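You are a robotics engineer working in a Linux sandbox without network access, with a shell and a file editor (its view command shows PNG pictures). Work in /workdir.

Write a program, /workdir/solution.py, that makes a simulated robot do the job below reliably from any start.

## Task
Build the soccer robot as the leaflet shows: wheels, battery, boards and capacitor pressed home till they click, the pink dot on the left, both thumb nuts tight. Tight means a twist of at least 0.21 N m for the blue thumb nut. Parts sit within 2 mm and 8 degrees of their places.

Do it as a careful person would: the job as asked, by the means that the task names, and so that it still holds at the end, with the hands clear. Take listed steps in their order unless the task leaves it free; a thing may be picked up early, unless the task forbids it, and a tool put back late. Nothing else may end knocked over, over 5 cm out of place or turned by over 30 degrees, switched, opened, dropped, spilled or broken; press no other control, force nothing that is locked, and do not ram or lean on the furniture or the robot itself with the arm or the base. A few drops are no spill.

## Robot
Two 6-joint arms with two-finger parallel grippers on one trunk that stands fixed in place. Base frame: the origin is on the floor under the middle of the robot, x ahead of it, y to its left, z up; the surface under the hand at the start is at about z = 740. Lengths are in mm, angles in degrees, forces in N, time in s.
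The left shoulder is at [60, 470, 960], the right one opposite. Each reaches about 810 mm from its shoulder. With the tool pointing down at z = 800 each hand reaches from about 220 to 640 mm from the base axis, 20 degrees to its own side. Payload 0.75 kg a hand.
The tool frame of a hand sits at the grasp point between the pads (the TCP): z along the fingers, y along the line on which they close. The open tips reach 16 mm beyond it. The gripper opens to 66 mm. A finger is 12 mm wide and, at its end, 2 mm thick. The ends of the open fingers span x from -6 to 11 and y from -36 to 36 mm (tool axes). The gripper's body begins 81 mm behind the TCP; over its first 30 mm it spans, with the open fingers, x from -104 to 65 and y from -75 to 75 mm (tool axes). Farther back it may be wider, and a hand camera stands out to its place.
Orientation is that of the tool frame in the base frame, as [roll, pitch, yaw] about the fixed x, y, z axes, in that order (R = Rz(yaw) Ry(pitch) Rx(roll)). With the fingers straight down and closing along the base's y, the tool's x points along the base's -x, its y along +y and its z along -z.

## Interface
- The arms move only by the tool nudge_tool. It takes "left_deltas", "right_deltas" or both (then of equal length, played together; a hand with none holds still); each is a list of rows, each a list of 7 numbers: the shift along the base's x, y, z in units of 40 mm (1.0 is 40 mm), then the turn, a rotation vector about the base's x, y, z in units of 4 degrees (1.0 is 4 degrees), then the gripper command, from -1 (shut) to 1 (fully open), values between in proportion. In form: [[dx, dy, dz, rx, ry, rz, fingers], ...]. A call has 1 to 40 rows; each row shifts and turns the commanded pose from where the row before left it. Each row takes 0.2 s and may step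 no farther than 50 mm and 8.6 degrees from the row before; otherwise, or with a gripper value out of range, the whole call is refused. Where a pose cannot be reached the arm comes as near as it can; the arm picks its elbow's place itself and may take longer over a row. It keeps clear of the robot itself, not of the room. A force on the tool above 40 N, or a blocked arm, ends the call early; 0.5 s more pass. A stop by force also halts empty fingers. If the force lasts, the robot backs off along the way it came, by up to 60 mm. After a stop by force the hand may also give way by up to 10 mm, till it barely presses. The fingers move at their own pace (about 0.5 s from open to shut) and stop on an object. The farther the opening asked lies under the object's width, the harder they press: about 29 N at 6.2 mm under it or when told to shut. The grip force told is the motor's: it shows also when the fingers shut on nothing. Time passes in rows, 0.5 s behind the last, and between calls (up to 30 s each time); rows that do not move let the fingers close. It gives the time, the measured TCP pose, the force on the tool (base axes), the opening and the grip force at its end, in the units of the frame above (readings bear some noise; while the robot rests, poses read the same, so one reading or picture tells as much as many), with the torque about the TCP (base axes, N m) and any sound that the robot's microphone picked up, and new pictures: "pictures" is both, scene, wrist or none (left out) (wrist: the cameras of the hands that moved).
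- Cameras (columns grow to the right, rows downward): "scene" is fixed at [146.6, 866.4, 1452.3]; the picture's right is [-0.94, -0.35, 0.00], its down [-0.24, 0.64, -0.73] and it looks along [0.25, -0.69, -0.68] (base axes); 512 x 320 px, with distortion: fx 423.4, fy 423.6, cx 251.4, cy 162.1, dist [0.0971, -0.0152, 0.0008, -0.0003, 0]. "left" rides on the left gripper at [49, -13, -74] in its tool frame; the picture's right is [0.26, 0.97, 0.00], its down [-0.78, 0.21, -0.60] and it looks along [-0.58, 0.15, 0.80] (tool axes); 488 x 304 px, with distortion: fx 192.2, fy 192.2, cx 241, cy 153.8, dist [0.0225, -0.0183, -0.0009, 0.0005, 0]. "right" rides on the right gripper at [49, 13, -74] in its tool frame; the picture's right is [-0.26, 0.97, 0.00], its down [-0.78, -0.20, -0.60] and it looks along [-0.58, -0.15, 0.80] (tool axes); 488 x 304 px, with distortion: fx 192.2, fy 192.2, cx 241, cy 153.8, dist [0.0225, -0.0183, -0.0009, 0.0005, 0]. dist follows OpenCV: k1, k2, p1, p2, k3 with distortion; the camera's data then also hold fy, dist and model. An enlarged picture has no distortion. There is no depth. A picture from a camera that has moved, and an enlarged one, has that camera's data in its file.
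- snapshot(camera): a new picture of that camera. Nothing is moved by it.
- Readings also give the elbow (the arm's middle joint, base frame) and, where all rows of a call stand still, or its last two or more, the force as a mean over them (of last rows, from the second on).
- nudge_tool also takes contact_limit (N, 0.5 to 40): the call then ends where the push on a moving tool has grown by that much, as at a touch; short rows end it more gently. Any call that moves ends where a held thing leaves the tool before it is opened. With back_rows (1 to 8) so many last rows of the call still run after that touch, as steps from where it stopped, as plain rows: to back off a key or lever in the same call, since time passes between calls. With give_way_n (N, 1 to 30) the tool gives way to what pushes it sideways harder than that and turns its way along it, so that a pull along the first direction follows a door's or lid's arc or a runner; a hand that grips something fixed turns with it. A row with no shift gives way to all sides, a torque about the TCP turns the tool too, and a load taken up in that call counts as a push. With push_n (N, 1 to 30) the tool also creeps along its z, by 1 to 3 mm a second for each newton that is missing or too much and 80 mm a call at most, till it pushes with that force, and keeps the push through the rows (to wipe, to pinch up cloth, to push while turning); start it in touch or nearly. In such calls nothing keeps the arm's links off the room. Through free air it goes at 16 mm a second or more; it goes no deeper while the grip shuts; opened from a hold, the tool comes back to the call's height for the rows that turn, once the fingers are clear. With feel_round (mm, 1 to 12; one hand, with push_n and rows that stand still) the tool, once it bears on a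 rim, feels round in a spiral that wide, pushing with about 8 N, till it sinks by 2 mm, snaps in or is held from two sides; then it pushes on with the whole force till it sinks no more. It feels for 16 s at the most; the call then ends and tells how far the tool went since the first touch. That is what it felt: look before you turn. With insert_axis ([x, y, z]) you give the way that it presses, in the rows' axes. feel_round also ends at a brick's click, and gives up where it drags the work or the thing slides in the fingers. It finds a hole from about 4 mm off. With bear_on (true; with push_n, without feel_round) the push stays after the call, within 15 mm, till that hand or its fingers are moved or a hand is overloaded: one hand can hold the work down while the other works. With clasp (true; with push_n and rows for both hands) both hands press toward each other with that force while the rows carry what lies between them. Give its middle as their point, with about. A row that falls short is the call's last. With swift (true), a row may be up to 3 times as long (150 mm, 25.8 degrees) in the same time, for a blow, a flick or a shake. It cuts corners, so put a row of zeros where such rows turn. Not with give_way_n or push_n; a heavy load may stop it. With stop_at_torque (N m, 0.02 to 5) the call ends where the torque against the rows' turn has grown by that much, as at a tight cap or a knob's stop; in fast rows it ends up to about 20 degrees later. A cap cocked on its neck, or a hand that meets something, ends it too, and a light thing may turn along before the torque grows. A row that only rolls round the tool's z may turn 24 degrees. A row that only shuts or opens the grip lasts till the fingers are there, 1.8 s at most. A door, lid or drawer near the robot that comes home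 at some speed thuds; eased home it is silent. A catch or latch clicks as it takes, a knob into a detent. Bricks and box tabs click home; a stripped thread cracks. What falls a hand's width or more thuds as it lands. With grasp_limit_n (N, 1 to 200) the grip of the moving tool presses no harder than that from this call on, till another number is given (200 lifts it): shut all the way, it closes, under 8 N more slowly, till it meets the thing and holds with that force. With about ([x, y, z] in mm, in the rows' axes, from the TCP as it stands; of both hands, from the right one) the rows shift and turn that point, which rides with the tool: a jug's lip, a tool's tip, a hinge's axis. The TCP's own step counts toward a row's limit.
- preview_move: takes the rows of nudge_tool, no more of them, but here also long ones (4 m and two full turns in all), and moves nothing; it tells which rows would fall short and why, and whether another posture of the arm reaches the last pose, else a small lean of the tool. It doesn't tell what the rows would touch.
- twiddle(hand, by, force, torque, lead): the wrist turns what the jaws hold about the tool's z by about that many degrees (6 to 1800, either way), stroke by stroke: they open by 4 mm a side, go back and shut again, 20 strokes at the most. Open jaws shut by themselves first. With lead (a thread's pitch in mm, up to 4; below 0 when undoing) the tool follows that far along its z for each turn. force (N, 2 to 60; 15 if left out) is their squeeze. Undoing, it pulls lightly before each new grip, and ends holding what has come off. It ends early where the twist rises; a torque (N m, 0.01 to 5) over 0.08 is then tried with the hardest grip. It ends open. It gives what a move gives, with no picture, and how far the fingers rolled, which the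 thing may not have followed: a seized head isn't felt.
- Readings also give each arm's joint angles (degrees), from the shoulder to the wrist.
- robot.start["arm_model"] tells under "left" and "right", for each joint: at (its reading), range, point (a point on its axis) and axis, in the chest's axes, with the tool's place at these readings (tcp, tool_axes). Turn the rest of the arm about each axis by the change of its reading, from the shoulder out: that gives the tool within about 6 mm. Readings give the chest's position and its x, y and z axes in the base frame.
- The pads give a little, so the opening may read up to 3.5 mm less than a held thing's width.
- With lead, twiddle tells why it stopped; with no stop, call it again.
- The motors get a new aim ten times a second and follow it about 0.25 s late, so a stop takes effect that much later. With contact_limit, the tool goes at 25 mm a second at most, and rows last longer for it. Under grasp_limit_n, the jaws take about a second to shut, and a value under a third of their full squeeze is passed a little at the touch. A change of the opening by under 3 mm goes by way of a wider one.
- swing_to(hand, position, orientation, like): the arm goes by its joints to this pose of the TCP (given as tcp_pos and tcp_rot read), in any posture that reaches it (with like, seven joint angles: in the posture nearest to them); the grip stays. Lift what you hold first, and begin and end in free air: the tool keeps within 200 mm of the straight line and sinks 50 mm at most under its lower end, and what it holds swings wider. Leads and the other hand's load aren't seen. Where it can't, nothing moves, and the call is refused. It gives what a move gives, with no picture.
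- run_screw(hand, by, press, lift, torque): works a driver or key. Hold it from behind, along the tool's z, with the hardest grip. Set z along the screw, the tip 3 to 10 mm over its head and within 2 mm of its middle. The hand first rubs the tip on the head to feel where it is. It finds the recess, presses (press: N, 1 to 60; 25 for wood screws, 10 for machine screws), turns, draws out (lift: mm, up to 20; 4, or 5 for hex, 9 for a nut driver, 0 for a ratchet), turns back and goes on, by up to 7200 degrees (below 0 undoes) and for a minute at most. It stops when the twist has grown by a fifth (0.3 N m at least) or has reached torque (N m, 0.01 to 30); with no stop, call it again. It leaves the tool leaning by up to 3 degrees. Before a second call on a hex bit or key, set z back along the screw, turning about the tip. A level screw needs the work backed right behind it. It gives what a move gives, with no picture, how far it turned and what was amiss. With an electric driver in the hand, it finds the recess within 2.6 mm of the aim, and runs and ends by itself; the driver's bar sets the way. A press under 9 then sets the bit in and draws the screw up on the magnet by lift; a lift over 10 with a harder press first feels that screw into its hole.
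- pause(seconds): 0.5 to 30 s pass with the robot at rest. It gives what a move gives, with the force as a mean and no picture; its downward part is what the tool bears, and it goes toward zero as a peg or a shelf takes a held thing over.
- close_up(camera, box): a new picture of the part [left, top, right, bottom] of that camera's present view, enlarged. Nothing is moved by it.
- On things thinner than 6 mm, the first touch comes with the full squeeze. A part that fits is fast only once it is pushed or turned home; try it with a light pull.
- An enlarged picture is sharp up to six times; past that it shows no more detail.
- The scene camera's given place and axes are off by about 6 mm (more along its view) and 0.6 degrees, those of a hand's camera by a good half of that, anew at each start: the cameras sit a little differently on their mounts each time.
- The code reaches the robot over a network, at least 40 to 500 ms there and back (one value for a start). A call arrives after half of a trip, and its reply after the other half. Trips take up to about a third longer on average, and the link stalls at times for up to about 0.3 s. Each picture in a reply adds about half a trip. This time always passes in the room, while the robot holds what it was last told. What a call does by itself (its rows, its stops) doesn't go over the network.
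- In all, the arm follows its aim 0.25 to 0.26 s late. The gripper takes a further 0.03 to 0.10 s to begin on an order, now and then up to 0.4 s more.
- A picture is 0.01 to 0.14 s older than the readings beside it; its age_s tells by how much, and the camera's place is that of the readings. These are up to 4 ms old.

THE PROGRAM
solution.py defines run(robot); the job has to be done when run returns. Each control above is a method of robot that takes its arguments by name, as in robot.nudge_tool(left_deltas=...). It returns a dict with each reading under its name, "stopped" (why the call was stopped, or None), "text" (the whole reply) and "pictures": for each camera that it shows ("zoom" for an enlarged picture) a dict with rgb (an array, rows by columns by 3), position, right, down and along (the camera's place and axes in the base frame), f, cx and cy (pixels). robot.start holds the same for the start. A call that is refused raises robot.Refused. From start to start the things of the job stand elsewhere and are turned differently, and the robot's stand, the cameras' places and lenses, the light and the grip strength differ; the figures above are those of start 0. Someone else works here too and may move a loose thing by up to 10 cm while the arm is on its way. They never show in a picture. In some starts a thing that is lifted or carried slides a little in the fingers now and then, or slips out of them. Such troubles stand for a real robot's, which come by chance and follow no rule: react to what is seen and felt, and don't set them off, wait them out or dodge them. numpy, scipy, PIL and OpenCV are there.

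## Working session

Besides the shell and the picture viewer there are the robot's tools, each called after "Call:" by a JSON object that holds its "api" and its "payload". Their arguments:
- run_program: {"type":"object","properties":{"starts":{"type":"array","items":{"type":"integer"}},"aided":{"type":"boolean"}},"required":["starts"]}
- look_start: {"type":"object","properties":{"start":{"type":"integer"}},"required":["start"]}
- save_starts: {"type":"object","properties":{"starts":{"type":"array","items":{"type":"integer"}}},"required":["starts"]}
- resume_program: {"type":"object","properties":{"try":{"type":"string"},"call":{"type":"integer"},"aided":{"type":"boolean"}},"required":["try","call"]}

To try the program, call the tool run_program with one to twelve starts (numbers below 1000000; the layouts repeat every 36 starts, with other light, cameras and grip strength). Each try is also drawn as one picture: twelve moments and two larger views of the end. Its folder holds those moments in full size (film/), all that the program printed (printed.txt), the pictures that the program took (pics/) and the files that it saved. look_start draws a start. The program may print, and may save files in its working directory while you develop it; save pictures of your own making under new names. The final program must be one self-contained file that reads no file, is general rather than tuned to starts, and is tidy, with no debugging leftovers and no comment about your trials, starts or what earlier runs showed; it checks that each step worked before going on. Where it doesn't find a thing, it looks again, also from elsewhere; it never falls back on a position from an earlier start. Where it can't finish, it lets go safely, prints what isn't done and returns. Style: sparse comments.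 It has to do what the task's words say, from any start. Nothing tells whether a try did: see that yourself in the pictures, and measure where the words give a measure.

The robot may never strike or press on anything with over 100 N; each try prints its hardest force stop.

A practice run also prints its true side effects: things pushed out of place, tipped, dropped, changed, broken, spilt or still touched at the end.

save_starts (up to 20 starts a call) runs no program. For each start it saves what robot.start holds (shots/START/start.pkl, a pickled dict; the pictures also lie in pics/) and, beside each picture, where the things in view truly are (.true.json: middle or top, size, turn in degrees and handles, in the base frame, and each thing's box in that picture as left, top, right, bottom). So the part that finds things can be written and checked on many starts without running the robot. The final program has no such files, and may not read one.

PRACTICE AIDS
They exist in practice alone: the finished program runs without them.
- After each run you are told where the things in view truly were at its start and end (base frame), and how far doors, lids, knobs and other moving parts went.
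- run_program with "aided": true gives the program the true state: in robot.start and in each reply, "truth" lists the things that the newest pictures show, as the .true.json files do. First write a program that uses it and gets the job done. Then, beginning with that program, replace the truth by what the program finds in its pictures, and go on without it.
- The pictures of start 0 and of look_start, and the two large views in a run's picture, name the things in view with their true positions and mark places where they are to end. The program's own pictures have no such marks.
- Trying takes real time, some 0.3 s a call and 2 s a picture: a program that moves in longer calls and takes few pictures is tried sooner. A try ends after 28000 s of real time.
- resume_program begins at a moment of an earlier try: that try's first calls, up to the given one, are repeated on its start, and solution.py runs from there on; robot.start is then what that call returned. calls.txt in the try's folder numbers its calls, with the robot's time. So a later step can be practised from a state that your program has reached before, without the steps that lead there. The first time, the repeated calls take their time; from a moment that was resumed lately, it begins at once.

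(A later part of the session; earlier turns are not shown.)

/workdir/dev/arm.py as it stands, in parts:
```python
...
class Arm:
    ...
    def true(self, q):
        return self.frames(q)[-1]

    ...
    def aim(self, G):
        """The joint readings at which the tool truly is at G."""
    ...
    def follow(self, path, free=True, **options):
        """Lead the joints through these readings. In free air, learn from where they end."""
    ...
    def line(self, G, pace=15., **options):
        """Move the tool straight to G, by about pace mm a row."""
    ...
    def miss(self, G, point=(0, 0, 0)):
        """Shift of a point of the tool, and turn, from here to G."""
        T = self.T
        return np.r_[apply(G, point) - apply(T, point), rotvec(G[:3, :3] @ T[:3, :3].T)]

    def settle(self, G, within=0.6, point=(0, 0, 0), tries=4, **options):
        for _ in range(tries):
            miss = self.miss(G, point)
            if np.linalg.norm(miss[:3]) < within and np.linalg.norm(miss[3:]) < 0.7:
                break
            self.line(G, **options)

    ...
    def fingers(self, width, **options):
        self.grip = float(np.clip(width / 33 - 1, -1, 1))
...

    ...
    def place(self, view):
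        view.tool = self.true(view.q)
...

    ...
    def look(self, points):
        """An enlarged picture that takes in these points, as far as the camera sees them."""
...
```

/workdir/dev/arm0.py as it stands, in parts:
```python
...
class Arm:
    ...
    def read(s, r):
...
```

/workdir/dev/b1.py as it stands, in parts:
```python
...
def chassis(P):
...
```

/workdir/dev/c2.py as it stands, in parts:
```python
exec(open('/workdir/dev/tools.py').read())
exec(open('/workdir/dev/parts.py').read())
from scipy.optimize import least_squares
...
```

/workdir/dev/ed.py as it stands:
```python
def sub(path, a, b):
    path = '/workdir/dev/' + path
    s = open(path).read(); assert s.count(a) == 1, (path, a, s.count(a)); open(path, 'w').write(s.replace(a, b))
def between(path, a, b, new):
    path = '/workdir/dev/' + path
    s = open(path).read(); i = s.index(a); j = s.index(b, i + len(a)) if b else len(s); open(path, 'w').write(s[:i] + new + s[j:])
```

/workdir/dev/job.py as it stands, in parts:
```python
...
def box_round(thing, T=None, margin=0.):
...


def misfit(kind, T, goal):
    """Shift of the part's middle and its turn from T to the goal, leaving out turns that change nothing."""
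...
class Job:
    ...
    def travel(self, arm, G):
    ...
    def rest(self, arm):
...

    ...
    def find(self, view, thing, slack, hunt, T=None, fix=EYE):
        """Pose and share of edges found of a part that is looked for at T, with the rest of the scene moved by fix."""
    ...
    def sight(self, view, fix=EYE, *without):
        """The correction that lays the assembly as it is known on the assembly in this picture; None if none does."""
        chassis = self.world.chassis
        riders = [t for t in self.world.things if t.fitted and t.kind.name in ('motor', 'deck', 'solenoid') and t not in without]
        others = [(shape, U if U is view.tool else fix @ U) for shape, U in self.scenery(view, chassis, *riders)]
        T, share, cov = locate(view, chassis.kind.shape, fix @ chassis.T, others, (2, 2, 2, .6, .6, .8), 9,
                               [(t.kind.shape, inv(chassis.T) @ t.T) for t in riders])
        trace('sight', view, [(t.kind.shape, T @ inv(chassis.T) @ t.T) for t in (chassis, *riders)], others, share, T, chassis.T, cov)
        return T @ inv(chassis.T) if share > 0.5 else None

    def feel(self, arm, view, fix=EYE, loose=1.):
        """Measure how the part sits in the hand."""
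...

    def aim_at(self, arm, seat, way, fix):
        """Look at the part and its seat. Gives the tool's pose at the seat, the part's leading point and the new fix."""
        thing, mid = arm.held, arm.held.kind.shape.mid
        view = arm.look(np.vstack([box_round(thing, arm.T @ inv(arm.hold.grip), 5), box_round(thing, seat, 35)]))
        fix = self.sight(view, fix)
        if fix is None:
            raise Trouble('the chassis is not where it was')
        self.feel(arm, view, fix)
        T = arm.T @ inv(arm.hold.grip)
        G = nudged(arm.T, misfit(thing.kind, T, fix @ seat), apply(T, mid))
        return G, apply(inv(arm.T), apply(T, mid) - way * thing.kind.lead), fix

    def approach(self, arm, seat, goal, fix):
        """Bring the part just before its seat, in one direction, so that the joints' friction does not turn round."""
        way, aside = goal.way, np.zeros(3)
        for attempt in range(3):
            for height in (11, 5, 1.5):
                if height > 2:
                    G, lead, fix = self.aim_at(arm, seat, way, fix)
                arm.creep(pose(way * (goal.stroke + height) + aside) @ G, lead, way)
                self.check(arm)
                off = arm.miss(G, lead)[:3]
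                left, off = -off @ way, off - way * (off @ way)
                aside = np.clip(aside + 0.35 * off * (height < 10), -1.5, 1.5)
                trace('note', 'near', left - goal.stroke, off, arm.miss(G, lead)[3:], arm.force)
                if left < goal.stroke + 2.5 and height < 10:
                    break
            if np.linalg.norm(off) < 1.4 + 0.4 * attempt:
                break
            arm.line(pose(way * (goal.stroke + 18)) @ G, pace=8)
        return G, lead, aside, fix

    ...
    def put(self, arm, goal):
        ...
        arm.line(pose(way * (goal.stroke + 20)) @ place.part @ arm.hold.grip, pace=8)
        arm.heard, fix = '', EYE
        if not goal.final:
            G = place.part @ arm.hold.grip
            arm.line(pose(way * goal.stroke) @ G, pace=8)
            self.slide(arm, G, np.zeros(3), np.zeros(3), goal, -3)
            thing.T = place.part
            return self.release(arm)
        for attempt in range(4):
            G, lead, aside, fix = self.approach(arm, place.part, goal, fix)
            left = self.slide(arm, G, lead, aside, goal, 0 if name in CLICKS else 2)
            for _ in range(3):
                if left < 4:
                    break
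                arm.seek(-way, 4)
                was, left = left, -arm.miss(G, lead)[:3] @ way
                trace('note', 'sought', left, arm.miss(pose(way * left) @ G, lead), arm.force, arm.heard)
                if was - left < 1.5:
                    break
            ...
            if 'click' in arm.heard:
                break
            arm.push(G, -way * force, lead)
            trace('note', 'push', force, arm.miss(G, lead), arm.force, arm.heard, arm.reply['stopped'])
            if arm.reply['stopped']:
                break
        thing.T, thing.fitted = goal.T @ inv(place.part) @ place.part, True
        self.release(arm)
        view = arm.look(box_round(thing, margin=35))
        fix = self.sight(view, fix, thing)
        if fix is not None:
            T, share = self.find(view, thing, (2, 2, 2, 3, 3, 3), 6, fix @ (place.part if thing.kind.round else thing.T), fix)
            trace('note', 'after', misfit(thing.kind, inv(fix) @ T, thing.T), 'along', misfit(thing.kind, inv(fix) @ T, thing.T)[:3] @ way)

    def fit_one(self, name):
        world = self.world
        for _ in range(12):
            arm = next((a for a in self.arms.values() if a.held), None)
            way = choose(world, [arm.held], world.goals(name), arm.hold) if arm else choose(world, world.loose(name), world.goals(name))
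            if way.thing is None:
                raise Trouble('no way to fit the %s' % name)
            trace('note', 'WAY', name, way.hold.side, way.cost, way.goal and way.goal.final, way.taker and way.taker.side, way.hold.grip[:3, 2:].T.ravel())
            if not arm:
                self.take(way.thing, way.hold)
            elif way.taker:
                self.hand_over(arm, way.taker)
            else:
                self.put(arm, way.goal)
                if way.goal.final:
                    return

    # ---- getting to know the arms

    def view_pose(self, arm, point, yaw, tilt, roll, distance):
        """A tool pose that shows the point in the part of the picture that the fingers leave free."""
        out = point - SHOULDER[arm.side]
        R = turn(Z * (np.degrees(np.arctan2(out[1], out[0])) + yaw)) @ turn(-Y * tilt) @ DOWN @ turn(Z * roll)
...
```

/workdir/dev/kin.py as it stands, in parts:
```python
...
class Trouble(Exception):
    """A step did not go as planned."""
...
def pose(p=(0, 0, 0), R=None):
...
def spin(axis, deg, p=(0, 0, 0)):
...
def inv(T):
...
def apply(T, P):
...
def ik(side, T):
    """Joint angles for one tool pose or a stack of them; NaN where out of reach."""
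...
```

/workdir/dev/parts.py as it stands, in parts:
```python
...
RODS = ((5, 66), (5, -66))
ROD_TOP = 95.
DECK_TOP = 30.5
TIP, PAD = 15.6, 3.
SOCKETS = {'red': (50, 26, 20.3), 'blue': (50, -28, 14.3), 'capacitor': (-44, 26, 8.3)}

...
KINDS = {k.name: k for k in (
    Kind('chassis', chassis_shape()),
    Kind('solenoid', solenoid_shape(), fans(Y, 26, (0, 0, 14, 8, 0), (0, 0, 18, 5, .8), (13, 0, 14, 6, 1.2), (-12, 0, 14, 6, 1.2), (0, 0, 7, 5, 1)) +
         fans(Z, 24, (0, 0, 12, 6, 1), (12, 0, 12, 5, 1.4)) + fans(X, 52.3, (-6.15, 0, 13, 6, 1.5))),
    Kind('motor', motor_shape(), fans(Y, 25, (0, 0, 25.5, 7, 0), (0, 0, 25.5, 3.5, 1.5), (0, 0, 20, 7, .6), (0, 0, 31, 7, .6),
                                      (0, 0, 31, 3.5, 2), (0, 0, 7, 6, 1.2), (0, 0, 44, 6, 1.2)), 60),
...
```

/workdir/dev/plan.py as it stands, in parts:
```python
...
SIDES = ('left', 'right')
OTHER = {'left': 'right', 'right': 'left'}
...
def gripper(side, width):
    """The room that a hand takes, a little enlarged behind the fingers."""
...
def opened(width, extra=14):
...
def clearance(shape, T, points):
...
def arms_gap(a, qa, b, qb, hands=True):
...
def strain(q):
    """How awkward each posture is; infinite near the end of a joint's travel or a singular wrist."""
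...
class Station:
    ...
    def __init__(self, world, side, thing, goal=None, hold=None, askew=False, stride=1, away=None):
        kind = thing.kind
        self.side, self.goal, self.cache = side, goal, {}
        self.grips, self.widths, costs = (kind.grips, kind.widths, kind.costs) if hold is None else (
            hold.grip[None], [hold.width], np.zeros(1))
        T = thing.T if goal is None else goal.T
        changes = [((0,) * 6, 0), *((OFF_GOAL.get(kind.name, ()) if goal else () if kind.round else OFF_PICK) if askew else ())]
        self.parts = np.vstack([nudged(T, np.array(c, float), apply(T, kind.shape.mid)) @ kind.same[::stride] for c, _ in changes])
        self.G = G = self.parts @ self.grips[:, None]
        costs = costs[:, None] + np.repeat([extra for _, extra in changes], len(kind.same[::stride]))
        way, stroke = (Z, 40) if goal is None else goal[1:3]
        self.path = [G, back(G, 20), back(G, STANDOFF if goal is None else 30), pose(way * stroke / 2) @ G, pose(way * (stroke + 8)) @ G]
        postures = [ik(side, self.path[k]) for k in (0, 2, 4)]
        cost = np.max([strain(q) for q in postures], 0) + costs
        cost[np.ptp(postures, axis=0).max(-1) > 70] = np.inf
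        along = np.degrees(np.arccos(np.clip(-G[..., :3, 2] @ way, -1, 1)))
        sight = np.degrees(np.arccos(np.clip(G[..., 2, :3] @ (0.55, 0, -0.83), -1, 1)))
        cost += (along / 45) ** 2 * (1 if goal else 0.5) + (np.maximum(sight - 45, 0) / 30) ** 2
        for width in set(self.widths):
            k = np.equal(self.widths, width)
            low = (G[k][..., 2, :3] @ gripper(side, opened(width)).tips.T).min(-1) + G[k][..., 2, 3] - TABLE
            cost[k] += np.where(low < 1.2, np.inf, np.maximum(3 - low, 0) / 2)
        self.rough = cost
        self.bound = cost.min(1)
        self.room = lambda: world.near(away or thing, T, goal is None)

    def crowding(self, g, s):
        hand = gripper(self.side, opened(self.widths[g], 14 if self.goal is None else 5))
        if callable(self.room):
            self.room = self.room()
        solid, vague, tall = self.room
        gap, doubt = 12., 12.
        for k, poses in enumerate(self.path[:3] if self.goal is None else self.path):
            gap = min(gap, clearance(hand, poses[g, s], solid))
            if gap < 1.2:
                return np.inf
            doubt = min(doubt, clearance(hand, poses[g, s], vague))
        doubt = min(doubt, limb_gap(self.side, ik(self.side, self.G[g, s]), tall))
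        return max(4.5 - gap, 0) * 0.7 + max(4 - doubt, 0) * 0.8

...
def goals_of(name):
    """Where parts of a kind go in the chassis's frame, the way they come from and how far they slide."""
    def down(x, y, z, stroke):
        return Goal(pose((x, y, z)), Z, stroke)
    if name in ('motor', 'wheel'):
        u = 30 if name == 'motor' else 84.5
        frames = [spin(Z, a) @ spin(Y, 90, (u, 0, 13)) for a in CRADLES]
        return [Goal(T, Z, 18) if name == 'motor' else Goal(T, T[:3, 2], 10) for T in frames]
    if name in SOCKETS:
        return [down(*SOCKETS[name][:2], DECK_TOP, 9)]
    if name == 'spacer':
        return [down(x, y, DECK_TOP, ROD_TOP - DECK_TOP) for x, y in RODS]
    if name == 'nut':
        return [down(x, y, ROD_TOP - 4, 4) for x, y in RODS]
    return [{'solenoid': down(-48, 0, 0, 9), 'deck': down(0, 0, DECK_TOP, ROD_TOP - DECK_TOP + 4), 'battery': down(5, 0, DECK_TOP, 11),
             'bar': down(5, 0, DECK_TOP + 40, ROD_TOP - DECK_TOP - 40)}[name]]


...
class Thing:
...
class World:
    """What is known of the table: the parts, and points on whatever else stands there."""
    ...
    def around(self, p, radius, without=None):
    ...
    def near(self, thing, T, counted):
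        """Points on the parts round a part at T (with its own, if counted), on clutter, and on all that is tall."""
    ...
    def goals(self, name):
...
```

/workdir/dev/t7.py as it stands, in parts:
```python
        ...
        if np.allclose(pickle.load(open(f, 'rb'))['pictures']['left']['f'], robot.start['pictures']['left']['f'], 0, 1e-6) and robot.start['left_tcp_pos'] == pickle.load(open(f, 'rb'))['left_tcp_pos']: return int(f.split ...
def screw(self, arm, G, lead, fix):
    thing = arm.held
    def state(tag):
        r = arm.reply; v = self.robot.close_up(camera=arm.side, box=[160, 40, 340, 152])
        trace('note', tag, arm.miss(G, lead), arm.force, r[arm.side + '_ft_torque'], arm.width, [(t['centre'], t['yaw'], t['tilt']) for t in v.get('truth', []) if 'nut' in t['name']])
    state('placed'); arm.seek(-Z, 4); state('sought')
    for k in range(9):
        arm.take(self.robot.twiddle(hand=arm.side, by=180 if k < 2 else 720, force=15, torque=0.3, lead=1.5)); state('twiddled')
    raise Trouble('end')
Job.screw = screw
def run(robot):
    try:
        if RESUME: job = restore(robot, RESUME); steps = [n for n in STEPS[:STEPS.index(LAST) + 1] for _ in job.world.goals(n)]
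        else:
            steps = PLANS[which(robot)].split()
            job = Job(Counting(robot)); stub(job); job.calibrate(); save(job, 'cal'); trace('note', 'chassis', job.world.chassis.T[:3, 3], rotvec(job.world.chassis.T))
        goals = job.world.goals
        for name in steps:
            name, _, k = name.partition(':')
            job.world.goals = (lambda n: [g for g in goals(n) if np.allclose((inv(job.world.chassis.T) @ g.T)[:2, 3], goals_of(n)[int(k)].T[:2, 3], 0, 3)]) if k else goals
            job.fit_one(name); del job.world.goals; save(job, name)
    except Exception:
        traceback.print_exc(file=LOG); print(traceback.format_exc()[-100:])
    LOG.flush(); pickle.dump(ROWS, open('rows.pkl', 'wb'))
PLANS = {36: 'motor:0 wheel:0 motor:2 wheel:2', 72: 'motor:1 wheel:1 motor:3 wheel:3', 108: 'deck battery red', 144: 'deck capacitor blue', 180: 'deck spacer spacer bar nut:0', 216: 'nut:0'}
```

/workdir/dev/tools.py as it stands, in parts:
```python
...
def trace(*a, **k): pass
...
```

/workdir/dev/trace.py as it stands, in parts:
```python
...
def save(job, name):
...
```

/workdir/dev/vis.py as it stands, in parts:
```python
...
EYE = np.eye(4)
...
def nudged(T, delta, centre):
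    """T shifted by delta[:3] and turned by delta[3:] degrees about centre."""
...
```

```bash
cd /workdir && for s in 36 72; do echo == $s; W=140 ./lg 027_start$s "sight\|find\|near\|down\|calib\|mount\|File\|~~\|\^\^\|self\.\|job\."; done;  echo == 216; W=330 ./lg 027_start216 "sight\|find\|near\|calib\|mount\|File\|~~\|\^\^\|self\.\|job\."; for s in 108 144 180; do W=140 ./lg 027_start$s "calib\|mount\|File\|~~\|\^\^\|self\.\|job\." | tail -9 | head -6; done
```

```text
== 36
81 SAVED cal call 36
81 chassis [448.5 41.7 774.6] [0 0 0.4]
81 WAY motor left 6.3 True None [-0.9 0 -0.5 5.9 0 32.4]
100 gripped motor 23.9 25 [-1.1 0.2 -0.4 -0.2 0.2 -0.1]
102 WAY motor left 10.2 False None [0.8 0.4 -0.5 -4.7 -2.5 33.1]
121 WAY motor left 3.0 True None [-0.9 0 -0.5 5.9 0 32.4]
128 gripped motor 23.9 25 [0.4 -0.6 -0.1 0.2 0.2 -0.1]
130 WAY motor left 10.3 False None [0.8 0.3 -0.5 -4.6 -2.4 31.8]
145 WAY motor left 3.0 True None [-0.9 0 -0.5 5.9 0 32.4]
152 gripped motor 23.9 25 [-0.7 -1.4 -0.9 -0.1 0.1 -0.1]
154 WAY motor left 10.1 False None [0.8 0.3 -0.5 -4.9 -2.5 32.9]
170 WAY motor left 3.0 True None [-0.9 0 -0.5 5.9 0 32.4]
177 gripped motor 23.9 25 [0.5 -0.6 0.1 0.2 0.1 0.1]
178 WAY motor left 14.7 False None [0.8 0.4 -0.5 -4.3 -2.3 31.7]
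200 WAY motor left 6.3 True None [-0.9 0 -0.5 5.9 0 32.4]
208 gripped motor 23.9 25 [0.7 0.2 0.4 0.2 -0.3 0 ]
210 WAY motor left 10.1 False None [0.8 0.4 -0.5 -4.9 -2.6 32.2]
231 WAY motor left 3.0 True None [-0.9 0 -0.5 5.9 0 32.4]
239 gripped motor 23.9 25 [-0.5 -0.4 -0.3 0.1 0.2 0.1]
241 WAY motor left 10.2 False None [0.8 0.4 -0.5 -4.7 -2.5 32.8]
256 SAVED motor call 149
256 WAY wheel left 4.9 True None [-0.6 0 -0.8 9.8 0 16. ]
269 gripped wheel 54.5 55.5 [-0.6 2.1 -0.7 0.3 0.3 0.4]
271 WAY wheel left 3.0 True None [-0.6 0.2 -0.8 8.3 -3.3 16.3]
299 push 5 [2.4 1.7 -1.6 -0.1 0.3 0.4] [7.5 0.1 1.8] None
300 push 9 [3.6 2.2 -1.9 0.1 -0.1 0.5] [2.4 5.5 3.6] None
301 push 13 [4.1 2.3 -2. 0.2 -0.1 0.6] [2.4 9.1 3.8] None
302 push 17 [5.2 3.4 -1.5 0.4 -0.3 0.6] [16.1 5.1 4.2] None
304 push 21 [5.5 3.7 -1.4 0.6 -0.5 0.5] [17.1 9.4 4.8] None
305 push 25 [5.8 3.8 -1.6 0.5 -0.8 0.3] [16.9 10.6 4.5] None
310 after [0 -0.8 0.6 -0.1 0.1 -0.9] along -0.6
310 SAVED wheel call 186
310 WAY motor left 3.8 True None [1. 0 0 -12.1 0 22.5]
329 gripped motor 23.9 25 [-0.3 0 0.3 0.3 0.2 -0.1]
331 ~ stopped in row 7 (left hand): the held thing left the tool; the commanded pose is now the measured one
Traceback (most recent call last):
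<run_path>.Dropped: the motor slipped out
== 72
83 SAVED cal call 36
83 chassis [448.1 41.8 774.6] [0 0 0.5]
83 WAY motor left 12.1 False None [0.6 0 -0.8 -7.8 0 30.2]
107 gripped motor 23.8 25 [-0.3 1.2 0.4 0.2 0.2 0 ]
109 WAY motor left 11.7 False None [0.6 0 -0.8 -8.7 0 29.2]
130 WAY motor left 2.8 True None [-0.9 0 0.3 9.1 0 25.4]
145 gripped motor 23.8 25 [-1.2 0.1 -0.3 0 0.3 0 ]
147 WAY motor left 9.1 False None [0.9 0 0.3 -8.5 -0.4 25.6]
164 WAY motor left 2.8 True None [-0.9 0 0.3 9.1 0 25.4]
170 gripped motor 23.8 25 [0.6 -0.5 0.5 0.1 0.1 0.1]
172 WAY motor left 9.2 False None [0.9 0 0.3 -7.9 -0.3 25.6]
188 WAY motor left 2.8 True None [-0.9 0 0.3 9.1 0 25.4]
194 gripped motor 23.8 25 [0.2 -0.5 0.3 0.1 0.2 0 ]
196 WAY motor left 9.2 False None [0.9 0 0.3 -7.9 -0.3 25.3]
211 WAY motor left 2.8 True None [-0.9 0 0.3 9.1 0 25.4]
217 gripped motor 23.8 25 [0.1 -0.9 1.1 -0.1 0.2 0.1]
219 WAY motor left 9.6 False None [0.9 0 0.3 -7.1 -0.3 26.1]
235 WAY motor left 2.8 True None [-0.9 0 0.3 9.1 0 25.4]
242 gripped motor 23.8 25 [0.7 -1. 0.3 0 0.2 0.1]
244 WAY motor left 9.3 False None [0.9 0 0.3 -7.6 -0.3 25.7]
259 SAVED motor call 145
259 WAY wheel right 8.5 True None [0.8 0 -0.6 -7. 0 18.8]
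Traceback (most recent call last):
<run_path>.Trouble: the wheel is not where it was
== 216
83 SAVED cal call 36
83 chassis [448.2 41.3 774.6] [0 0 0.4]
83 WAY nut left 0.0 True None [0 0 -1. 3. 0 21.1]
100 gripped nut 26.9 28 [-0.2 0.6 -0.4 0.1 0.2 0 ]
102 WAY nut left 0.0 True None [0 0 -1. 2.7 -0.4 22.1]
113 down -1.2 [-0.4 -0.3 0 -0.2 -0.2 -0.1] [-2.8 1.9 1.6] 
113 placed [-0.4 -0.3 1.2 -0.2 -0.2 -0.1] [-2.8 1.9 1.6] [0.05, -0.05, 0.0] 26.9 []
128 ~ the left tool went since the first touch: [2.3, 2.3, -5.4] | stopped in row 2 (left hand): it sank and bears again, or is held from two sides; the commanded pose is now the measured one
128 sought [-3.3 -2.9 13.3 -0.3 -0.8 3.4] [-1.8 0.8 0.9] [0.06, 0.19, -0.01] 26.2 []
136 ~ fingers rolled: 180.0 | strokes: 2
136 twiddled [-10.7 4.2 4.4 1.1 1. -176.6] [-7. 5.7 -1.7] [-0.15, -0.06, 0.03] 41.1 []
151 ~ fingers rolled: 0.0 | strokes: 0 | stopped: the grip shut on nothing
151 twiddled [-21.2 -8.1 6.1 -2.5 -1.8 151.4] [-6.2 5.3 -1.3] [-0.08, -0.15, -0.03] 0.0 []
153 ~ fingers rolled: 0.0 | strokes: 0 | stopped: the jaws are shut, and hold nothing
153 twiddled [-21.4 -8. 5.9 -2.5 -1.8 151.4] [-4.9 4. -1.8] [-0.05, -0.13, -0.02] 0.0 []
155 ~ fingers rolled: 0.0 | strokes: 0 | stopped: the jaws are shut, and hold nothing
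155 twiddled [-21.5 -7.9 5.7 -2.5 -1.8 151.4] [-4.2 3.1 -0.8] [-0.06, -0.15, -0.04] 0.0 []
158 ~ fingers rolled: 0.0 | strokes: 0 | stopped: the jaws are shut, and hold nothing
158 twiddled [-21.6 -7.8 5.6 -2.5 -1.8 151.4] [-2.6 1.7 -0.4] [-0.04, -0.12, -0.01] 0.0 []
160 ~ fingers rolled: 0.0 | strokes: 0 | stopped: the jaws are shut, and hold nothing
160 twiddled [-21.4 -7.8 5.5 -2.5 -1.8 151.4] [-3.2 2.4 0.2] [-0.02, -0.14, 0.0] 0.0 []
162 ~ fingers rolled: 0.0 | strokes: 0 | stopped: the jaws are shut, and hold nothing
162 twiddled [-21.5 -7.8 5.5 -2.5 -1.8 151.4] [-2.9 1.2 -1.1] [-0.04, -0.09, -0.01] 0.0 []
164 ~ fingers rolled: 0.0 | strokes: 0 | stopped: the jaws are shut, and hold nothing
164 twiddled [-21.5 -7.7 5.4 -2.5 -1.8 151.4] [-0.8 0.6 -0.5] [-0.03, -0.09, 0.01] 0.0 []
167 ~ fingers rolled: 0.0 | strokes: 0 | stopped: the jaws are shut, and hold nothing
167 twiddled [-21.5 -7.7 5.5 -2.5 -1.8 151.4] [-2.3 1.9 -0.8] [0.01, -0.08, 0.02] 0.0 []
Traceback (most recent call last):
<run_path>.Trouble: end
102 #13 find 0.86 moved [0.2 2.2 0.6] [-0.3 -0.1 0.4] sd 0.19
104 #14 find 0.87 moved [0 0.1 -0.3] [0.1 0 0 ] sd 0.13
108 gripped deck 23.5 24.4 [-1. -0.6 0.1 -0.1 0.2 0.1]
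110 #15 find 0.79 moved [0.8 0 0.3] [0.1 0.1 -0.2] sd 0.18
110 WAY deck right 0.4 True None [0.2 0 -1. -46.4 -24.2 18.6]
118 #16 sight 0.00 moved [0 0 0.] [0 0 0.] sd 2.0
93 #13 find 0.88 moved [-0.7 2.7 0.4] [-0.1 0 0.4] sd 0.18
95 #14 find 0.91 moved [0.1 0 -0.1] [0 -0.1 0 ] sd 0.13
97 gripped deck 23.5 24.4 [-1.3 0.2 0.2 0.1 0.3 0.2]
99 #15 find 0.85 moved [0.5 0 -3.3] [-0.3 3.2 -0.1] sd 0.16
99 WAY deck right 0.1 True None [0.2 0 -1. -46.6 -24.1 18.9]
106 #16 sight 0.00 moved [0 0 0.] [0 0 0.] sd 2.0
95 #13 find 0.87 moved [-0.1 2.5 0.1] [-0.3 -0.1 0.3] sd 0.19
97 #14 find 0.84 moved [-0.2 0.1 0.1] [0 0 0.] sd 0.13
100 gripped deck 23.4 24.4 [0.2 0.7 -0.4 0.1 0 0 ]
102 #15 find 0.84 moved [1. 0.4 0 ] [0.2 0.1 0.1] sd 0.14
102 WAY deck right 0.4 True None [0.2 0 -1. -48. -24.2 19.4]
109 #16 sight 0.00 moved [0 0 0.] [0 0 0.] sd 2.0
```

```bash
cd /workdir && ls runs/027_start216/pics/*.png | tail -16 | tr '\n' ' '; ./py -c "
import cv2,glob,numpy as np
f=sorted(glob.glob('runs/027_start216/pics/*.png'))[-14:-8]
ims=[(255*(cv2.imread(x)/255.)**.7).astype('uint8') for x in f]
ims=[cv2.resize(i,(600,374),interpolation=cv2.INTER_CUBIC) for i in ims]
cv2.imwrite('v/m.png',np.vstack([np.hstack(ims[:3]),np.hstack(ims[3:])]))"; W=140 ./lg 027_start216 "calib\|mount" | sed -n '4,20p'
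```

```text
runs/027_start216/pics/053_zoom.png runs/027_start216/pics/055_zoom.png runs/027_start216/pics/060_zoom.png runs/027_start216/pics/064_zoom.png runs/027_start216/pics/066_zoom.png runs/027_start216/pics/070_zoom.png runs/027_start216/pics/073_zoom.png runs/027_start216/pics/076_zoom.png runs/027_start216/pics/079_zoom.png runs/027_start216/pics/081_zoom.png runs/027_start216/pics/083_zoom.png runs/027_start216/pics/085_zoom.png runs/027_start216/pics/088_zoom.png runs/027_start216/pics/090_zoom.png runs/027_start216/pics/092_zoom.png runs/027_start216/pics/094_zoom.png 96 #13 find 0.67 moved [-1.3 1.6 -1.6] [0 0.1 -0.1] sd 5.0
97 #14 find 0.55 moved [0.3 0.3 -0.5] [0 0 -0.] sd 2.0
100 gripped nut 26.9 28 [-0.2 0.6 -0.4 0.1 0.2 0 ]
102 #15 find 0.59 moved [0.5 0.4 -0.6] [-0.2 -0.2 0 ] sd 1.0
102 WAY nut left 0.0 True None [0 0 -1. 2.7 -0.4 22.1]
108 #16 sight 0.93 moved [0.3 -0.1 0.3] [-0.1 -0.3 0 ] sd 0.33
108 #17 find 0.85 moved [0.1 0 -0.3] [-0.1 0.1 0 ] sd 1.18
110 near 10.1 [0.1 0.3 0 ] [-0.2 -0.1 0 ] [3.1 -2.3 2.8]
110 #18 sight 0.93 moved [0.1 0.1 0.1] [-0.1 -0.4 0 ] sd 0.35
110 #19 find 0.81 moved [0.1 0 -0.2] [-0.1 0.4 0 ] sd 1.28
111 near 4.5 [-0.4 -0.5 0 ] [-0.4 -0.3 0.1] [2. -1.5 3.7]
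112 near -1.7 [0.1 0.2 0 ] [-0.4 -0.3 0 ] [3.2 -2.6 2.8]
113 down -1.2 [-0.4 -0.3 0 -0.2 -0.2 -0.1] [-2.8 1.9 1.6] 
113 placed [-0.4 -0.3 1.2 -0.2 -0.2 -0.1] [-2.8 1.9 1.6] [0.05, -0.05, 0.0] 26.9 []
128 ~ the left tool went since the first touch: [2.3, 2.3, -5.4] | stopped in row 2 (left hand): it sank and bears again, or is held from tw
128 sought [-3.3 -2.9 13.3 -0.3 -0.8 3.4] [-1.8 0.8 0.9] [0.06, 0.19, -0.01] 26.2 []
136 ~ fingers rolled: 180.0 | strokes: 2
```

View /workdir/v/m.png

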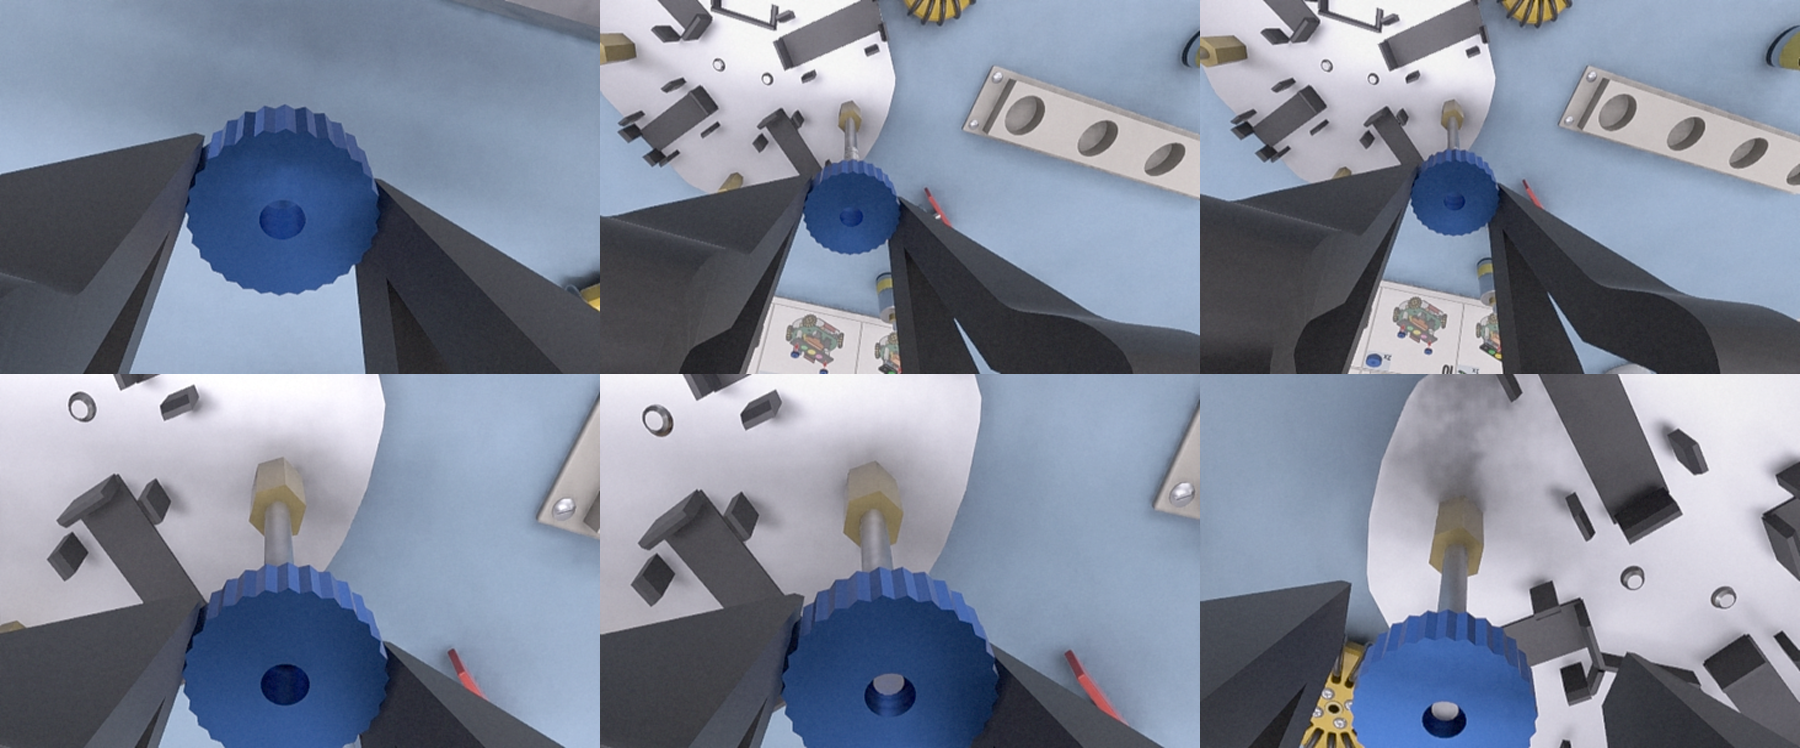

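```bash
cd /workdir && grep -ho '{"name": "[a-z ]*\(nut\|base plate\)[^}]*}' shots/*/pics/*.true.json | head -4; ./py - <<'EOF'
exec(open('dev/ed.py').read())
sub('plan.py', "self.side, self.goal, self.cache = side, goal, {}", "self.side, self.goal, self.cache, self.least = side, goal, {}, 1.2 if hold is None else -0.5")
sub('plan.py', "            if gap < 1.2:", "            if gap < self.least:")
sub('plan.py', "np.where(low < 1.2, np.inf", "np.where(low < self.least, np.inf")
sub('plan.py', "[down(x, y, ROD_TOP - 4, 4) for", "[down(x, y, ROD_TOP - 10, 10) for")
sub('job.py', "('motor', 'deck', 'solenoid') and", "('motor', 'deck', 'solenoid', 'battery', 'bar') and")
between('job.py', "    def aim_at(", "        way, aside = goal.way", '''    def watch(self, arm, point):
        """Bring the free hand's camera to where it sees this point from the side."""
        other = self.arms[OTHER[arm.side]]
        options = []
        for yaw, tilt, distance in np.array(np.meshgrid((0, 20, -20, 40, -40), (50, 60, 70), (240, 290, 340))).reshape(3, -1).T:
            G = self.view_pose(arm, point, yaw, tilt, 0, distance)
            q = ik(arm.side, G)
            if np.isfinite(strain(q)):
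                gap = arms_gap(arm.side, q, other.side, other.q + other.offsets)
                gap = min(gap + 20, 5 * clearance(gripper(arm.side, 66), G, np.vstack(self.world.around(G[:3, 3], 300))))
                options.append((strain(q) + distance / 50 + abs(tilt - 60) / 10 + max(55 - gap, 0) / 3, G))
        self.travel(arm, min(options, key=lambda o: o[0])[1])

    def aim_at(self, arm, seat, way, fix, watcher):
        """Look at the part and its seat. Gives the tool's pose at the seat, the part's leading point and the new fix."""
        thing, mid = arm.held, arm.held.kind.shape.mid
        T = arm.T @ inv(arm.hold.grip)
        view = watcher.look(np.vstack([box_round(thing, T, 5), box_round(thing, seat, 35)]))
        fix = self.sight(view, fix)
        if fix is None:
            raise Trouble('the chassis is not where it was')
        if watcher is arm:
            self.feel(arm, view, fix)
            seen, seat = arm.T @ inv(arm.hold.grip), fix @ seat
        else:
            seen, share = self.find(view, thing, (3, 3, 3, 1, 1, 1), 10, fix @ T, fix)
            seen = inv(fix) @ seen if share > 0.4 else T
        G = nudged(arm.T, misfit(thing.kind, seen, seat), apply(seen, mid))
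        return G, apply(inv(arm.hold.grip), mid) - thing.kind.lead * way @ arm.T[:3, :3], fix

    def approach(self, arm, seat, goal, fix, watcher):
        """Bring the part just before its seat, in one direction, so that the joints' friction does not turn round."""
''')
sub('job.py', "self.aim_at(arm, seat, way, fix)", "self.aim_at(arm, seat, way, fix, watcher)")
sub('job.py', """        for attempt in range(4):
            G, lead, aside, fix = self.approach(arm, place.part, goal, fix)
""", """        watcher = self.arms[OTHER[arm.side]] if name == 'deck' else arm
        if watcher is not arm:
            self.watch(watcher, self.world.chassis.centre + 10 * Z)
        for attempt in range(4):
            G, lead, aside, fix = self.approach(arm, place.part, goal, fix, watcher)
""")
sub('job.py', """        if name == 'nut':
            return self.screw(arm, G, lead, fix)
""", "")
sub('job.py', """        view = arm.look(box_round(thing, margin=35))
        fix = self.sight(view, fix, thing)
""", """        view = watcher.look(box_round(thing, margin=35))
        fix = self.sight(view, fix, thing)
""")
sub('job.py', "trace('note', 'after', ", "trace('note', 'after', '%.2f' % share, ")
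sub('job.py', """                if way.goal.final:
                    return
""", """                if way.goal.final:
                    return way.thing
        raise Trouble('the %s does not get to its place' % name)

    # ---- tightening

    def tighten(self, nut):
        """Run the nut down its rod, stroke by stroke, till it resists."""
        side, poses = turning_stroke(self.world, nut)
        arm, fix = self.arms[side], EYE
        rod = min((self.world.chassis.T @ pose((x, y, NUT_SEAT)) for x, y in RODS), key=lambda T: np.linalg.norm(T[:3, 3] - nut.centre))
        trace('note', 'stroke', side, len(poses), poses[0][:3, 2])
        self.rest(self.arms[OTHER[side]])
        arm.grip = opened(28, 10) / 33 - 1
        height = (nut.T[:3, 3] - rod[:3, 3]) @ Z
        self.travel(arm, pose(Z * 25) @ rod @ pose(Z * height) @ poses[0])
        arm.line(rod @ pose(Z * height) @ poses[0], pace=6)
        for stroke in range(40):
            view = arm.look(box_round(nut, margin=40))
            fix = self.sight(view, fix, nut)
            T, share = self.find(view, nut, (1, 1, 2, .3, .3, .1), 4, fix @ rod @ pose(Z * height), fix)
            seen = apply(inv(fix @ rod), T[:3, 3])
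            height = seen[2]
            base = pose(T[:3, 3], rod[:3, :3])
            arm.settle(base @ poses[0], 1.5, tries=1)
            before = arm.miss(base @ poses[0])
            arm.fingers(0, grasp_limit_n=18)
            path = [arm.aim(base @ pose(-Z * 0.03 * k) @ G) for k, G in enumerate(poses)][1:]
            reply = arm.follow(path, free=False, stop_at_torque=0.3)
            trace('note', 'turned', seen, before, arm.miss(base @ poses[-1]), arm.force, reply[side + '_ft_torque'], arm.width, nut_truth(self))
            if reply['stopped']:
                break
            arm.fingers(opened(28, 10))
            arm.follow([arm.aim(base @ pose(-Z * 0.6) @ G) for G in poses[-2::-1]])
        arm.fingers(opened(28, 10), grasp_limit_n=200)
        arm.line(pose(Z * 40) @ arm.T)
        view = arm.look(box_round(nut, margin=40))
        trace('note', 'end', nut_truth(self))
""")
sub('parts.py', "DECK_TOP = 30.5\n", "DECK_TOP = 30.5\nNUT_SEAT = DECK_TOP + 48\n")
open('dev/plan.py', 'a').write('''

def turning_stroke(world, nut, step=7.5):
    """The hand, and its poses in the nut's level frame, for the longest easy clockwise stroke about the nut."""
    centre, best = pose(nut.T[:3, 3] * (1, 1, 0) + Z * (world.chassis.T[2, 3] + NUT_SEAT + 1), world.chassis.T[:3, :3]), (np.inf,)
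    solid, vague, _ = world.near(nut, centre, False)
    solid = np.vstack([solid[np.linalg.norm(solid - centre[:3, 3], axis=1) > 6], vague])
    spins = np.array([spin(Z, -a) for a in np.arange(0, 720, step)])
    for side in SIDES:
        for grip in nut.kind.grips[nut.kind.grips[:, 2, 2] < -0.55]:
            G = centre @ spins @ grip
            q = ik(side, G)
            cost = np.maximum(strain(q), strain(ik(side, pose(Z * 30) @ G)))
            for k in np.flatnonzero(np.isfinite(cost[:48])):
                if clearance(gripper(side, 38), G[k], solid) < 1.5:
                    cost[k::48] = np.inf
            jump = np.abs(np.diff(q, axis=0)).max(1) > 25
            for n in (4, 6, 8, 10, 12, 16, 20, 24):
                for k in range(48):
                    total = cost[k:k + n + 1].max() + 60 / n + 4 * (1 + grip[2, 2]) + (np.inf if jump[k:k + n].any() else 0)
                    best = min(best, (total, side, spins[k:k + n + 1] @ grip), key=lambda b: b[0])
    if not np.isfinite(best[0]):
        raise Trouble('no hand can turn the nut')
    return best[1:]
''')
between('t7.py', "def screw(", "def run(", '''def nut_truth(job):
    r = job.robot.snapshot(camera='scene')
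    return [(t['centre'], t['yaw']) for t in r.get('truth', []) if 'nut' in t['name'] and t['centre'][2] > 800]
''')
sub('t7.py', "job.fit_one(name); del job.world.goals; save(job, name)", "thing = job.fit_one(name); del job.world.goals; save(job, name)\n            if name == 'nut': job.tighten(thing)")
sub('t7.py', "216: 'nut:0'", "216: 'deck spacer spacer bar nut:1'")
sub('t7.py', "        goals = job.world.goals\n", "        goals = job.world.goals\n        job.world.things = [t for t in job.world.things if t.kind.name != 'wheel' or abs(t.centre[1] - 101) > 5]\n")
EOF
./go nut; cat > dev/x.py <<'EOF'
exec(open('/workdir/dev/tools.py').read())
d = pickle.load(open('/workdir/runs/027_start36/s0036.pkl','rb'))
for off in ((0,0),(100,50),(100,0),(0,-150),(50,-100)):
    w = World()
    for n, v in d['things']:
        if n == 'chassis': t = Thing(KINDS[n], pose((*off,0)) @ v['T']); w.things.append(t); w.chassis = t
    for n in ('deck','battery','red','blue','capacitor','bar'):
        w.things.append(Thing(KINDS[n], w.goals(n)[0].T))
    nuts = [Thing(KINDS['nut'], g.T) for g in w.goals('nut')]; w.things += nuts
    for n in nuts:
        t0 = time.time(); s, P = turning_stroke(w, n); q = ik(s, pose(n.T[:3,3]) @ P)
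        print(off, s, len(P), P[0][:3,2], strain(q).max().round(1), q[0], q[-1], round(time.time()-t0,1))
EOF
./py dev/x.py
```

```text
  File "<stdin>", line 60
    """, """                if way.goal.final:
         ^^^^^^^^^^^^^^^^^^^^^^^^^^^^^^^^^^^^^
SyntaxError: invalid syntax. Perhaps you forgot a comma?
Traceback (most recent call last):
  File "/workdir/dev/x.py", line 11, in <module>
    t0 = time.time(); s, P = turning_stroke(w, n); q = ik(s, pose(n.T[:3,3]) @ P)
                             ^^^^^^^^^^^^^^
NameError: name 'turning_stroke' is not defined
```

```bash
cd /workdir && ./py - <<'EOF'
exec(open('dev/ed.py').read())
sub('plan.py', "self.side, self.goal, self.cache = side, goal, {}", "self.side, self.goal, self.cache, self.least = side, goal, {}, 1.2 if hold is None else -0.5")
sub('plan.py', "            if gap < 1.2:", "            if gap < self.least:")
sub('plan.py', "np.where(low < 1.2, np.inf", "np.where(low < self.least, np.inf")
sub('plan.py', "[down(x, y, ROD_TOP - 4, 4) for", "[down(x, y, ROD_TOP - 10, 10) for")
sub('job.py', "('motor', 'deck', 'solenoid') and", "('motor', 'deck', 'solenoid', 'battery', 'bar') and")
between('job.py', "    def aim_at(", "        way, aside = goal.way", '''    def watch(self, arm, point):
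        """Bring the free hand's camera to where it sees this point from the side."""
        other = self.arms[OTHER[arm.side]]
        options = []
        for yaw, tilt, distance in np.array(np.meshgrid((0, 20, -20, 40, -40), (50, 60, 70), (240, 290, 340))).reshape(3, -1).T:
            G = self.view_pose(arm, point, yaw, tilt, 0, distance)
            q = ik(arm.side, G)
            if np.isfinite(strain(q)):
                gap = arms_gap(arm.side, q, other.side, other.q + other.offsets)
                gap = min(gap + 20, 5 * clearance(gripper(arm.side, 66), G, np.vstack(self.world.around(G[:3, 3], 300))))
                options.append((strain(q) + distance / 50 + abs(tilt - 60) / 10 + max(55 - gap, 0) / 3, G))
        self.travel(arm, min(options, key=lambda o: o[0])[1])

    def aim_at(self, arm, seat, way, fix, watcher):
        """Look at the part and its seat. Gives the tool's pose at the seat, the part's leading point and the new fix."""
        thing, mid = arm.held, arm.held.kind.shape.mid
        T = arm.T @ inv(arm.hold.grip)
        view = watcher.look(np.vstack([box_round(thing, T, 5), box_round(thing, seat, 35)]))
        fix = self.sight(view, fix)
        if fix is None:
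            raise Trouble('the chassis is not where it was')
        if watcher is arm:
            self.feel(arm, view, fix)
            seen, seat = arm.T @ inv(arm.hold.grip), fix @ seat
        else:
            seen, share = self.find(view, thing, (3, 3, 3, 1, 1, 1), 10, fix @ T, fix)
            seen = inv(fix) @ seen if share > 0.4 else T
        G = nudged(arm.T, misfit(thing.kind, seen, seat), apply(seen, mid))
        return G, apply(inv(arm.hold.grip), mid) - thing.kind.lead * way @ arm.T[:3, :3], fix

    def approach(self, arm, seat, goal, fix, watcher):
        """Bring the part just before its seat, in one direction, so that the joints' friction does not turn round."""
''')
sub('job.py', "self.aim_at(arm, seat, way, fix)", "self.aim_at(arm, seat, way, fix, watcher)")
sub('job.py', """        for attempt in range(4):
            G, lead, aside, fix = self.approach(arm, place.part, goal, fix)
""", """        watcher = self.arms[OTHER[arm.side]] if name == 'deck' else arm
        if watcher is not arm:
            self.watch(watcher, self.world.chassis.centre + 10 * Z)
        for attempt in range(4):
            G, lead, aside, fix = self.approach(arm, place.part, goal, fix, watcher)
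""")
sub('job.py', """        if name == 'nut':
            return self.screw(arm, G, lead, fix)
""", "")
sub('job.py', """        view = arm.look(box_round(thing, margin=35))
        fix = self.sight(view, fix, thing)
""", """        view = watcher.look(box_round(thing, margin=35))
        fix = self.sight(view, fix, thing)
""")
sub('job.py', "trace('note', 'after', ", "trace('note', 'after', '%.2f' % share, ")
sub('job.py', """                if way.goal.final:
                    return
""", '''                if way.goal.final:
                    return way.thing
        raise Trouble('the %s does not get to its place' % name)

    # ---- tightening

    def tighten(self, nut):
        """Run the nut down its rod, stroke by stroke, till it resists."""
        side, poses = turning_stroke(self.world, nut)
        arm, fix = self.arms[side], EYE
        rod = min((self.world.chassis.T @ pose((x, y, NUT_SEAT)) for x, y in RODS), key=lambda T: np.linalg.norm(T[:3, 3] - nut.centre))
        trace('note', 'stroke', side, len(poses), poses[0][:3, 2])
        self.rest(self.arms[OTHER[side]])
        arm.grip = opened(28, 10) / 33 - 1
        height = (nut.T[:3, 3] - rod[:3, 3]) @ Z
        self.travel(arm, pose(Z * 25) @ rod @ pose(Z * height) @ poses[0])
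        arm.line(rod @ pose(Z * height) @ poses[0], pace=6)
        for stroke in range(30):
            view = arm.look(box_round(nut, margin=40))
            fix = self.sight(view, fix, nut)
            T, share = self.find(view, nut, (1, 1, 2, .3, .3, .1), 4, fix @ rod @ pose(Z * height), fix)
            seen = apply(inv(fix @ rod), T[:3, 3])
            height = seen[2]
            base = pose(T[:3, 3], rod[:3, :3])
            arm.settle(base @ poses[0], 1.5, tries=1)
            before = arm.miss(base @ poses[0])
            arm.fingers(0, grasp_limit_n=18)
            path = [arm.aim(base @ pose(-Z * 0.03 * k) @ G) for k, G in enumerate(poses)][1:]
            reply = arm.follow(path, free=False, stop_at_torque=0.3)
            trace('note', 'turned', seen, before, arm.miss(base @ poses[-1]), arm.force, reply[side + '_ft_torque'], arm.width, nut_truth(self))
            if reply['stopped']:
                break
            arm.fingers(opened(28, 10))
            arm.follow([arm.aim(base @ pose(-Z * 0.6) @ G) for G in poses[-2::-1]])
        arm.fingers(opened(28, 10), grasp_limit_n=200)
        arm.line(pose(Z * 40) @ arm.T)
        view = arm.look(box_round(nut, margin=40))
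        trace('note', 'end', nut_truth(self))
''')
sub('parts.py', "DECK_TOP = 30.5\n", "DECK_TOP = 30.5\nNUT_SEAT = DECK_TOP + 48\n")
open('dev/plan.py', 'a').write('''

def turning_stroke(world, nut, step=7.5):
    """The hand, and its poses in the nut's level frame, for the longest easy clockwise stroke about the nut."""
    centre, best = pose(nut.T[:3, 3] * (1, 1, 0) + Z * (world.chassis.T[2, 3] + NUT_SEAT + 1), world.chassis.T[:3, :3]), (np.inf,)
    solid, vague, _ = world.near(nut, centre, False)
    solid = np.vstack([solid[np.linalg.norm(solid - centre[:3, 3], axis=1) > 6], vague])
    spins = np.array([spin(Z, -a) for a in np.arange(0, 720, step)])
    for side in SIDES:
        for grip in nut.kind.grips[nut.kind.grips[:, 2, 2] < -0.55]:
            G = centre @ spins @ grip
            q = ik(side, G)
            cost = np.maximum(strain(q), strain(ik(side, pose(Z * 30) @ G)))
            for k in np.flatnonzero(np.isfinite(cost[:48])):
                if clearance(gripper(side, 38), G[k], solid) < 1.5:
                    cost[k::48] = np.inf
            jump = np.abs(np.diff(q, axis=0)).max(1) > 25
            for n in (4, 6, 8, 10, 12, 16, 20, 24):
                for k in range(48):
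                    total = cost[k:k + n + 1].max() + 60 / n + 4 * (1 + grip[2, 2]) + (np.inf if jump[k:k + n].any() else 0)
                    best = min(best, (total, side, spins[k:k + n + 1] @ grip), key=lambda b: b[0])
    if not np.isfinite(best[0]):
        raise Trouble('no hand can turn the nut')
    return best[1:]
''')
between('t7.py', "def screw(", "def run(", '''def nut_truth(job):
    r = job.robot.snapshot(camera='scene')
    return [(t['centre'], t['yaw']) for t in r.get('truth', []) if 'nut' in t['name'] and t['centre'][2] > 800]
''')
sub('t7.py', "job.fit_one(name); del job.world.goals; save(job, name)", "thing = job.fit_one(name); del job.world.goals; save(job, name)\n            if name == 'nut': job.tighten(thing)")
sub('t7.py', "216: 'nut:0'", "216: 'deck spacer spacer bar nut:1'")
sub('t7.py', "        goals = job.world.goals\n", "        goals = job.world.goals\n")
EOF
./go nut; ./py dev/x.py;  grep -h -A12 '"blue thumb nut"' shots/*/pics/*.true.json | head -c 0; ./py -c "
import json,glob
for f in glob.glob('shots/*/pics/*.true.json'):
    for t in json.load(open(f))['things']:
        if 'nut' in t['name'] or 'base' in t['name']: print(f, t)
" | head -4
```

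```text
(0, 0) left 25 [ 0.  0. -1.] 0.0 [ -42.43   40.49   62.74    0.     76.77 -132.43] [-42.9   41.45  60.99   0.    77.56  47.1 ] 0.3
(0, 0) right 17 [-0.09  0.33 -0.94] 0.0 [ 42.62  48.09  50.9   18.54  72.34 -66.7 ] [ 54.79  50.47  46.38 -19.25  76.74  73.19] 0.2
(100, 50) left 21 [ 0.24  0.24 -0.94] 0.0 [-39.12  52.15  43.17  20.05  82.99 -86.29] [-25.66  50.27  46.77 -19.97  79.75  82.37] 0.2
(100, 50) left 13 [ 0.64  0.   -0.77] 0.2 [-50.9   53.83  46.81  36.34  57.33 -64.97] [-32.22  57.87  38.93 -37.06  64.47  68.58] 0.2
(100, 0) left 17 [ 0.46  0.19 -0.87] 0.0 [-45.24  50.55  49.14  29.38  70.58 -75.3 ] [-27.23  51.78  46.77 -29.52  72.8   77.01] 0.2
(100, 0) right 13 [-0.    0.64 -0.77] 0.2 [ 32.35  58.19  38.29  36.94  64.64 -68.27] [ 51.    54.2   46.09 -36.24  57.66  64.82] 0.2
(0, -150) right 21 [-0.17  0.3  -0.94] 0.0 [ 40.71  49.4   48.42  20.02  79.   -82.6 ] [ 54.23  51.26  44.88 -20.09  82.26  86.68] 0.3
(0, -150) right 25 [ 0.  0. -1.] 0.0 [  37.17   31.77   78.3     0.     69.93 -127.83] [36.62 32.48 77.05  0.   70.46 51.62] 0.3
(50, -100) left 13 [ 0.5   0.   -0.87] 0.0 [-53.63  53.3   43.85  26.09  66.3  -60.76] [-39.07  52.15  46.07 -25.55  64.17  58.61] 0.2
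(50, -100) right 25 [ 0.  0. -1.] 0.0 [  38.13   47.88   49.04    0.     83.08 -134.37] [37.7  49.2  46.55  0.   84.25 45.2 ] 0.2
```

```bash
cd /workdir && ./py - <<'EOF'
exec(open('dev/ed.py').read())
sub('t7.py', "def run(", '''take0 = Job.take
def take(self, thing, hold):
    try: take0(self, thing, hold)
    except Trouble as e:
        trace('note', 'TROUBLE', e); arm = self.arms[hold.side]; arm.held = self.world.carried = None; self.world.things.remove(thing)
        arm.fingers(66); arm.line(pose(Z * 40) @ arm.T)
Job.take = take
def run(''')
EOF
./go nut
```

```text
(no output)
```

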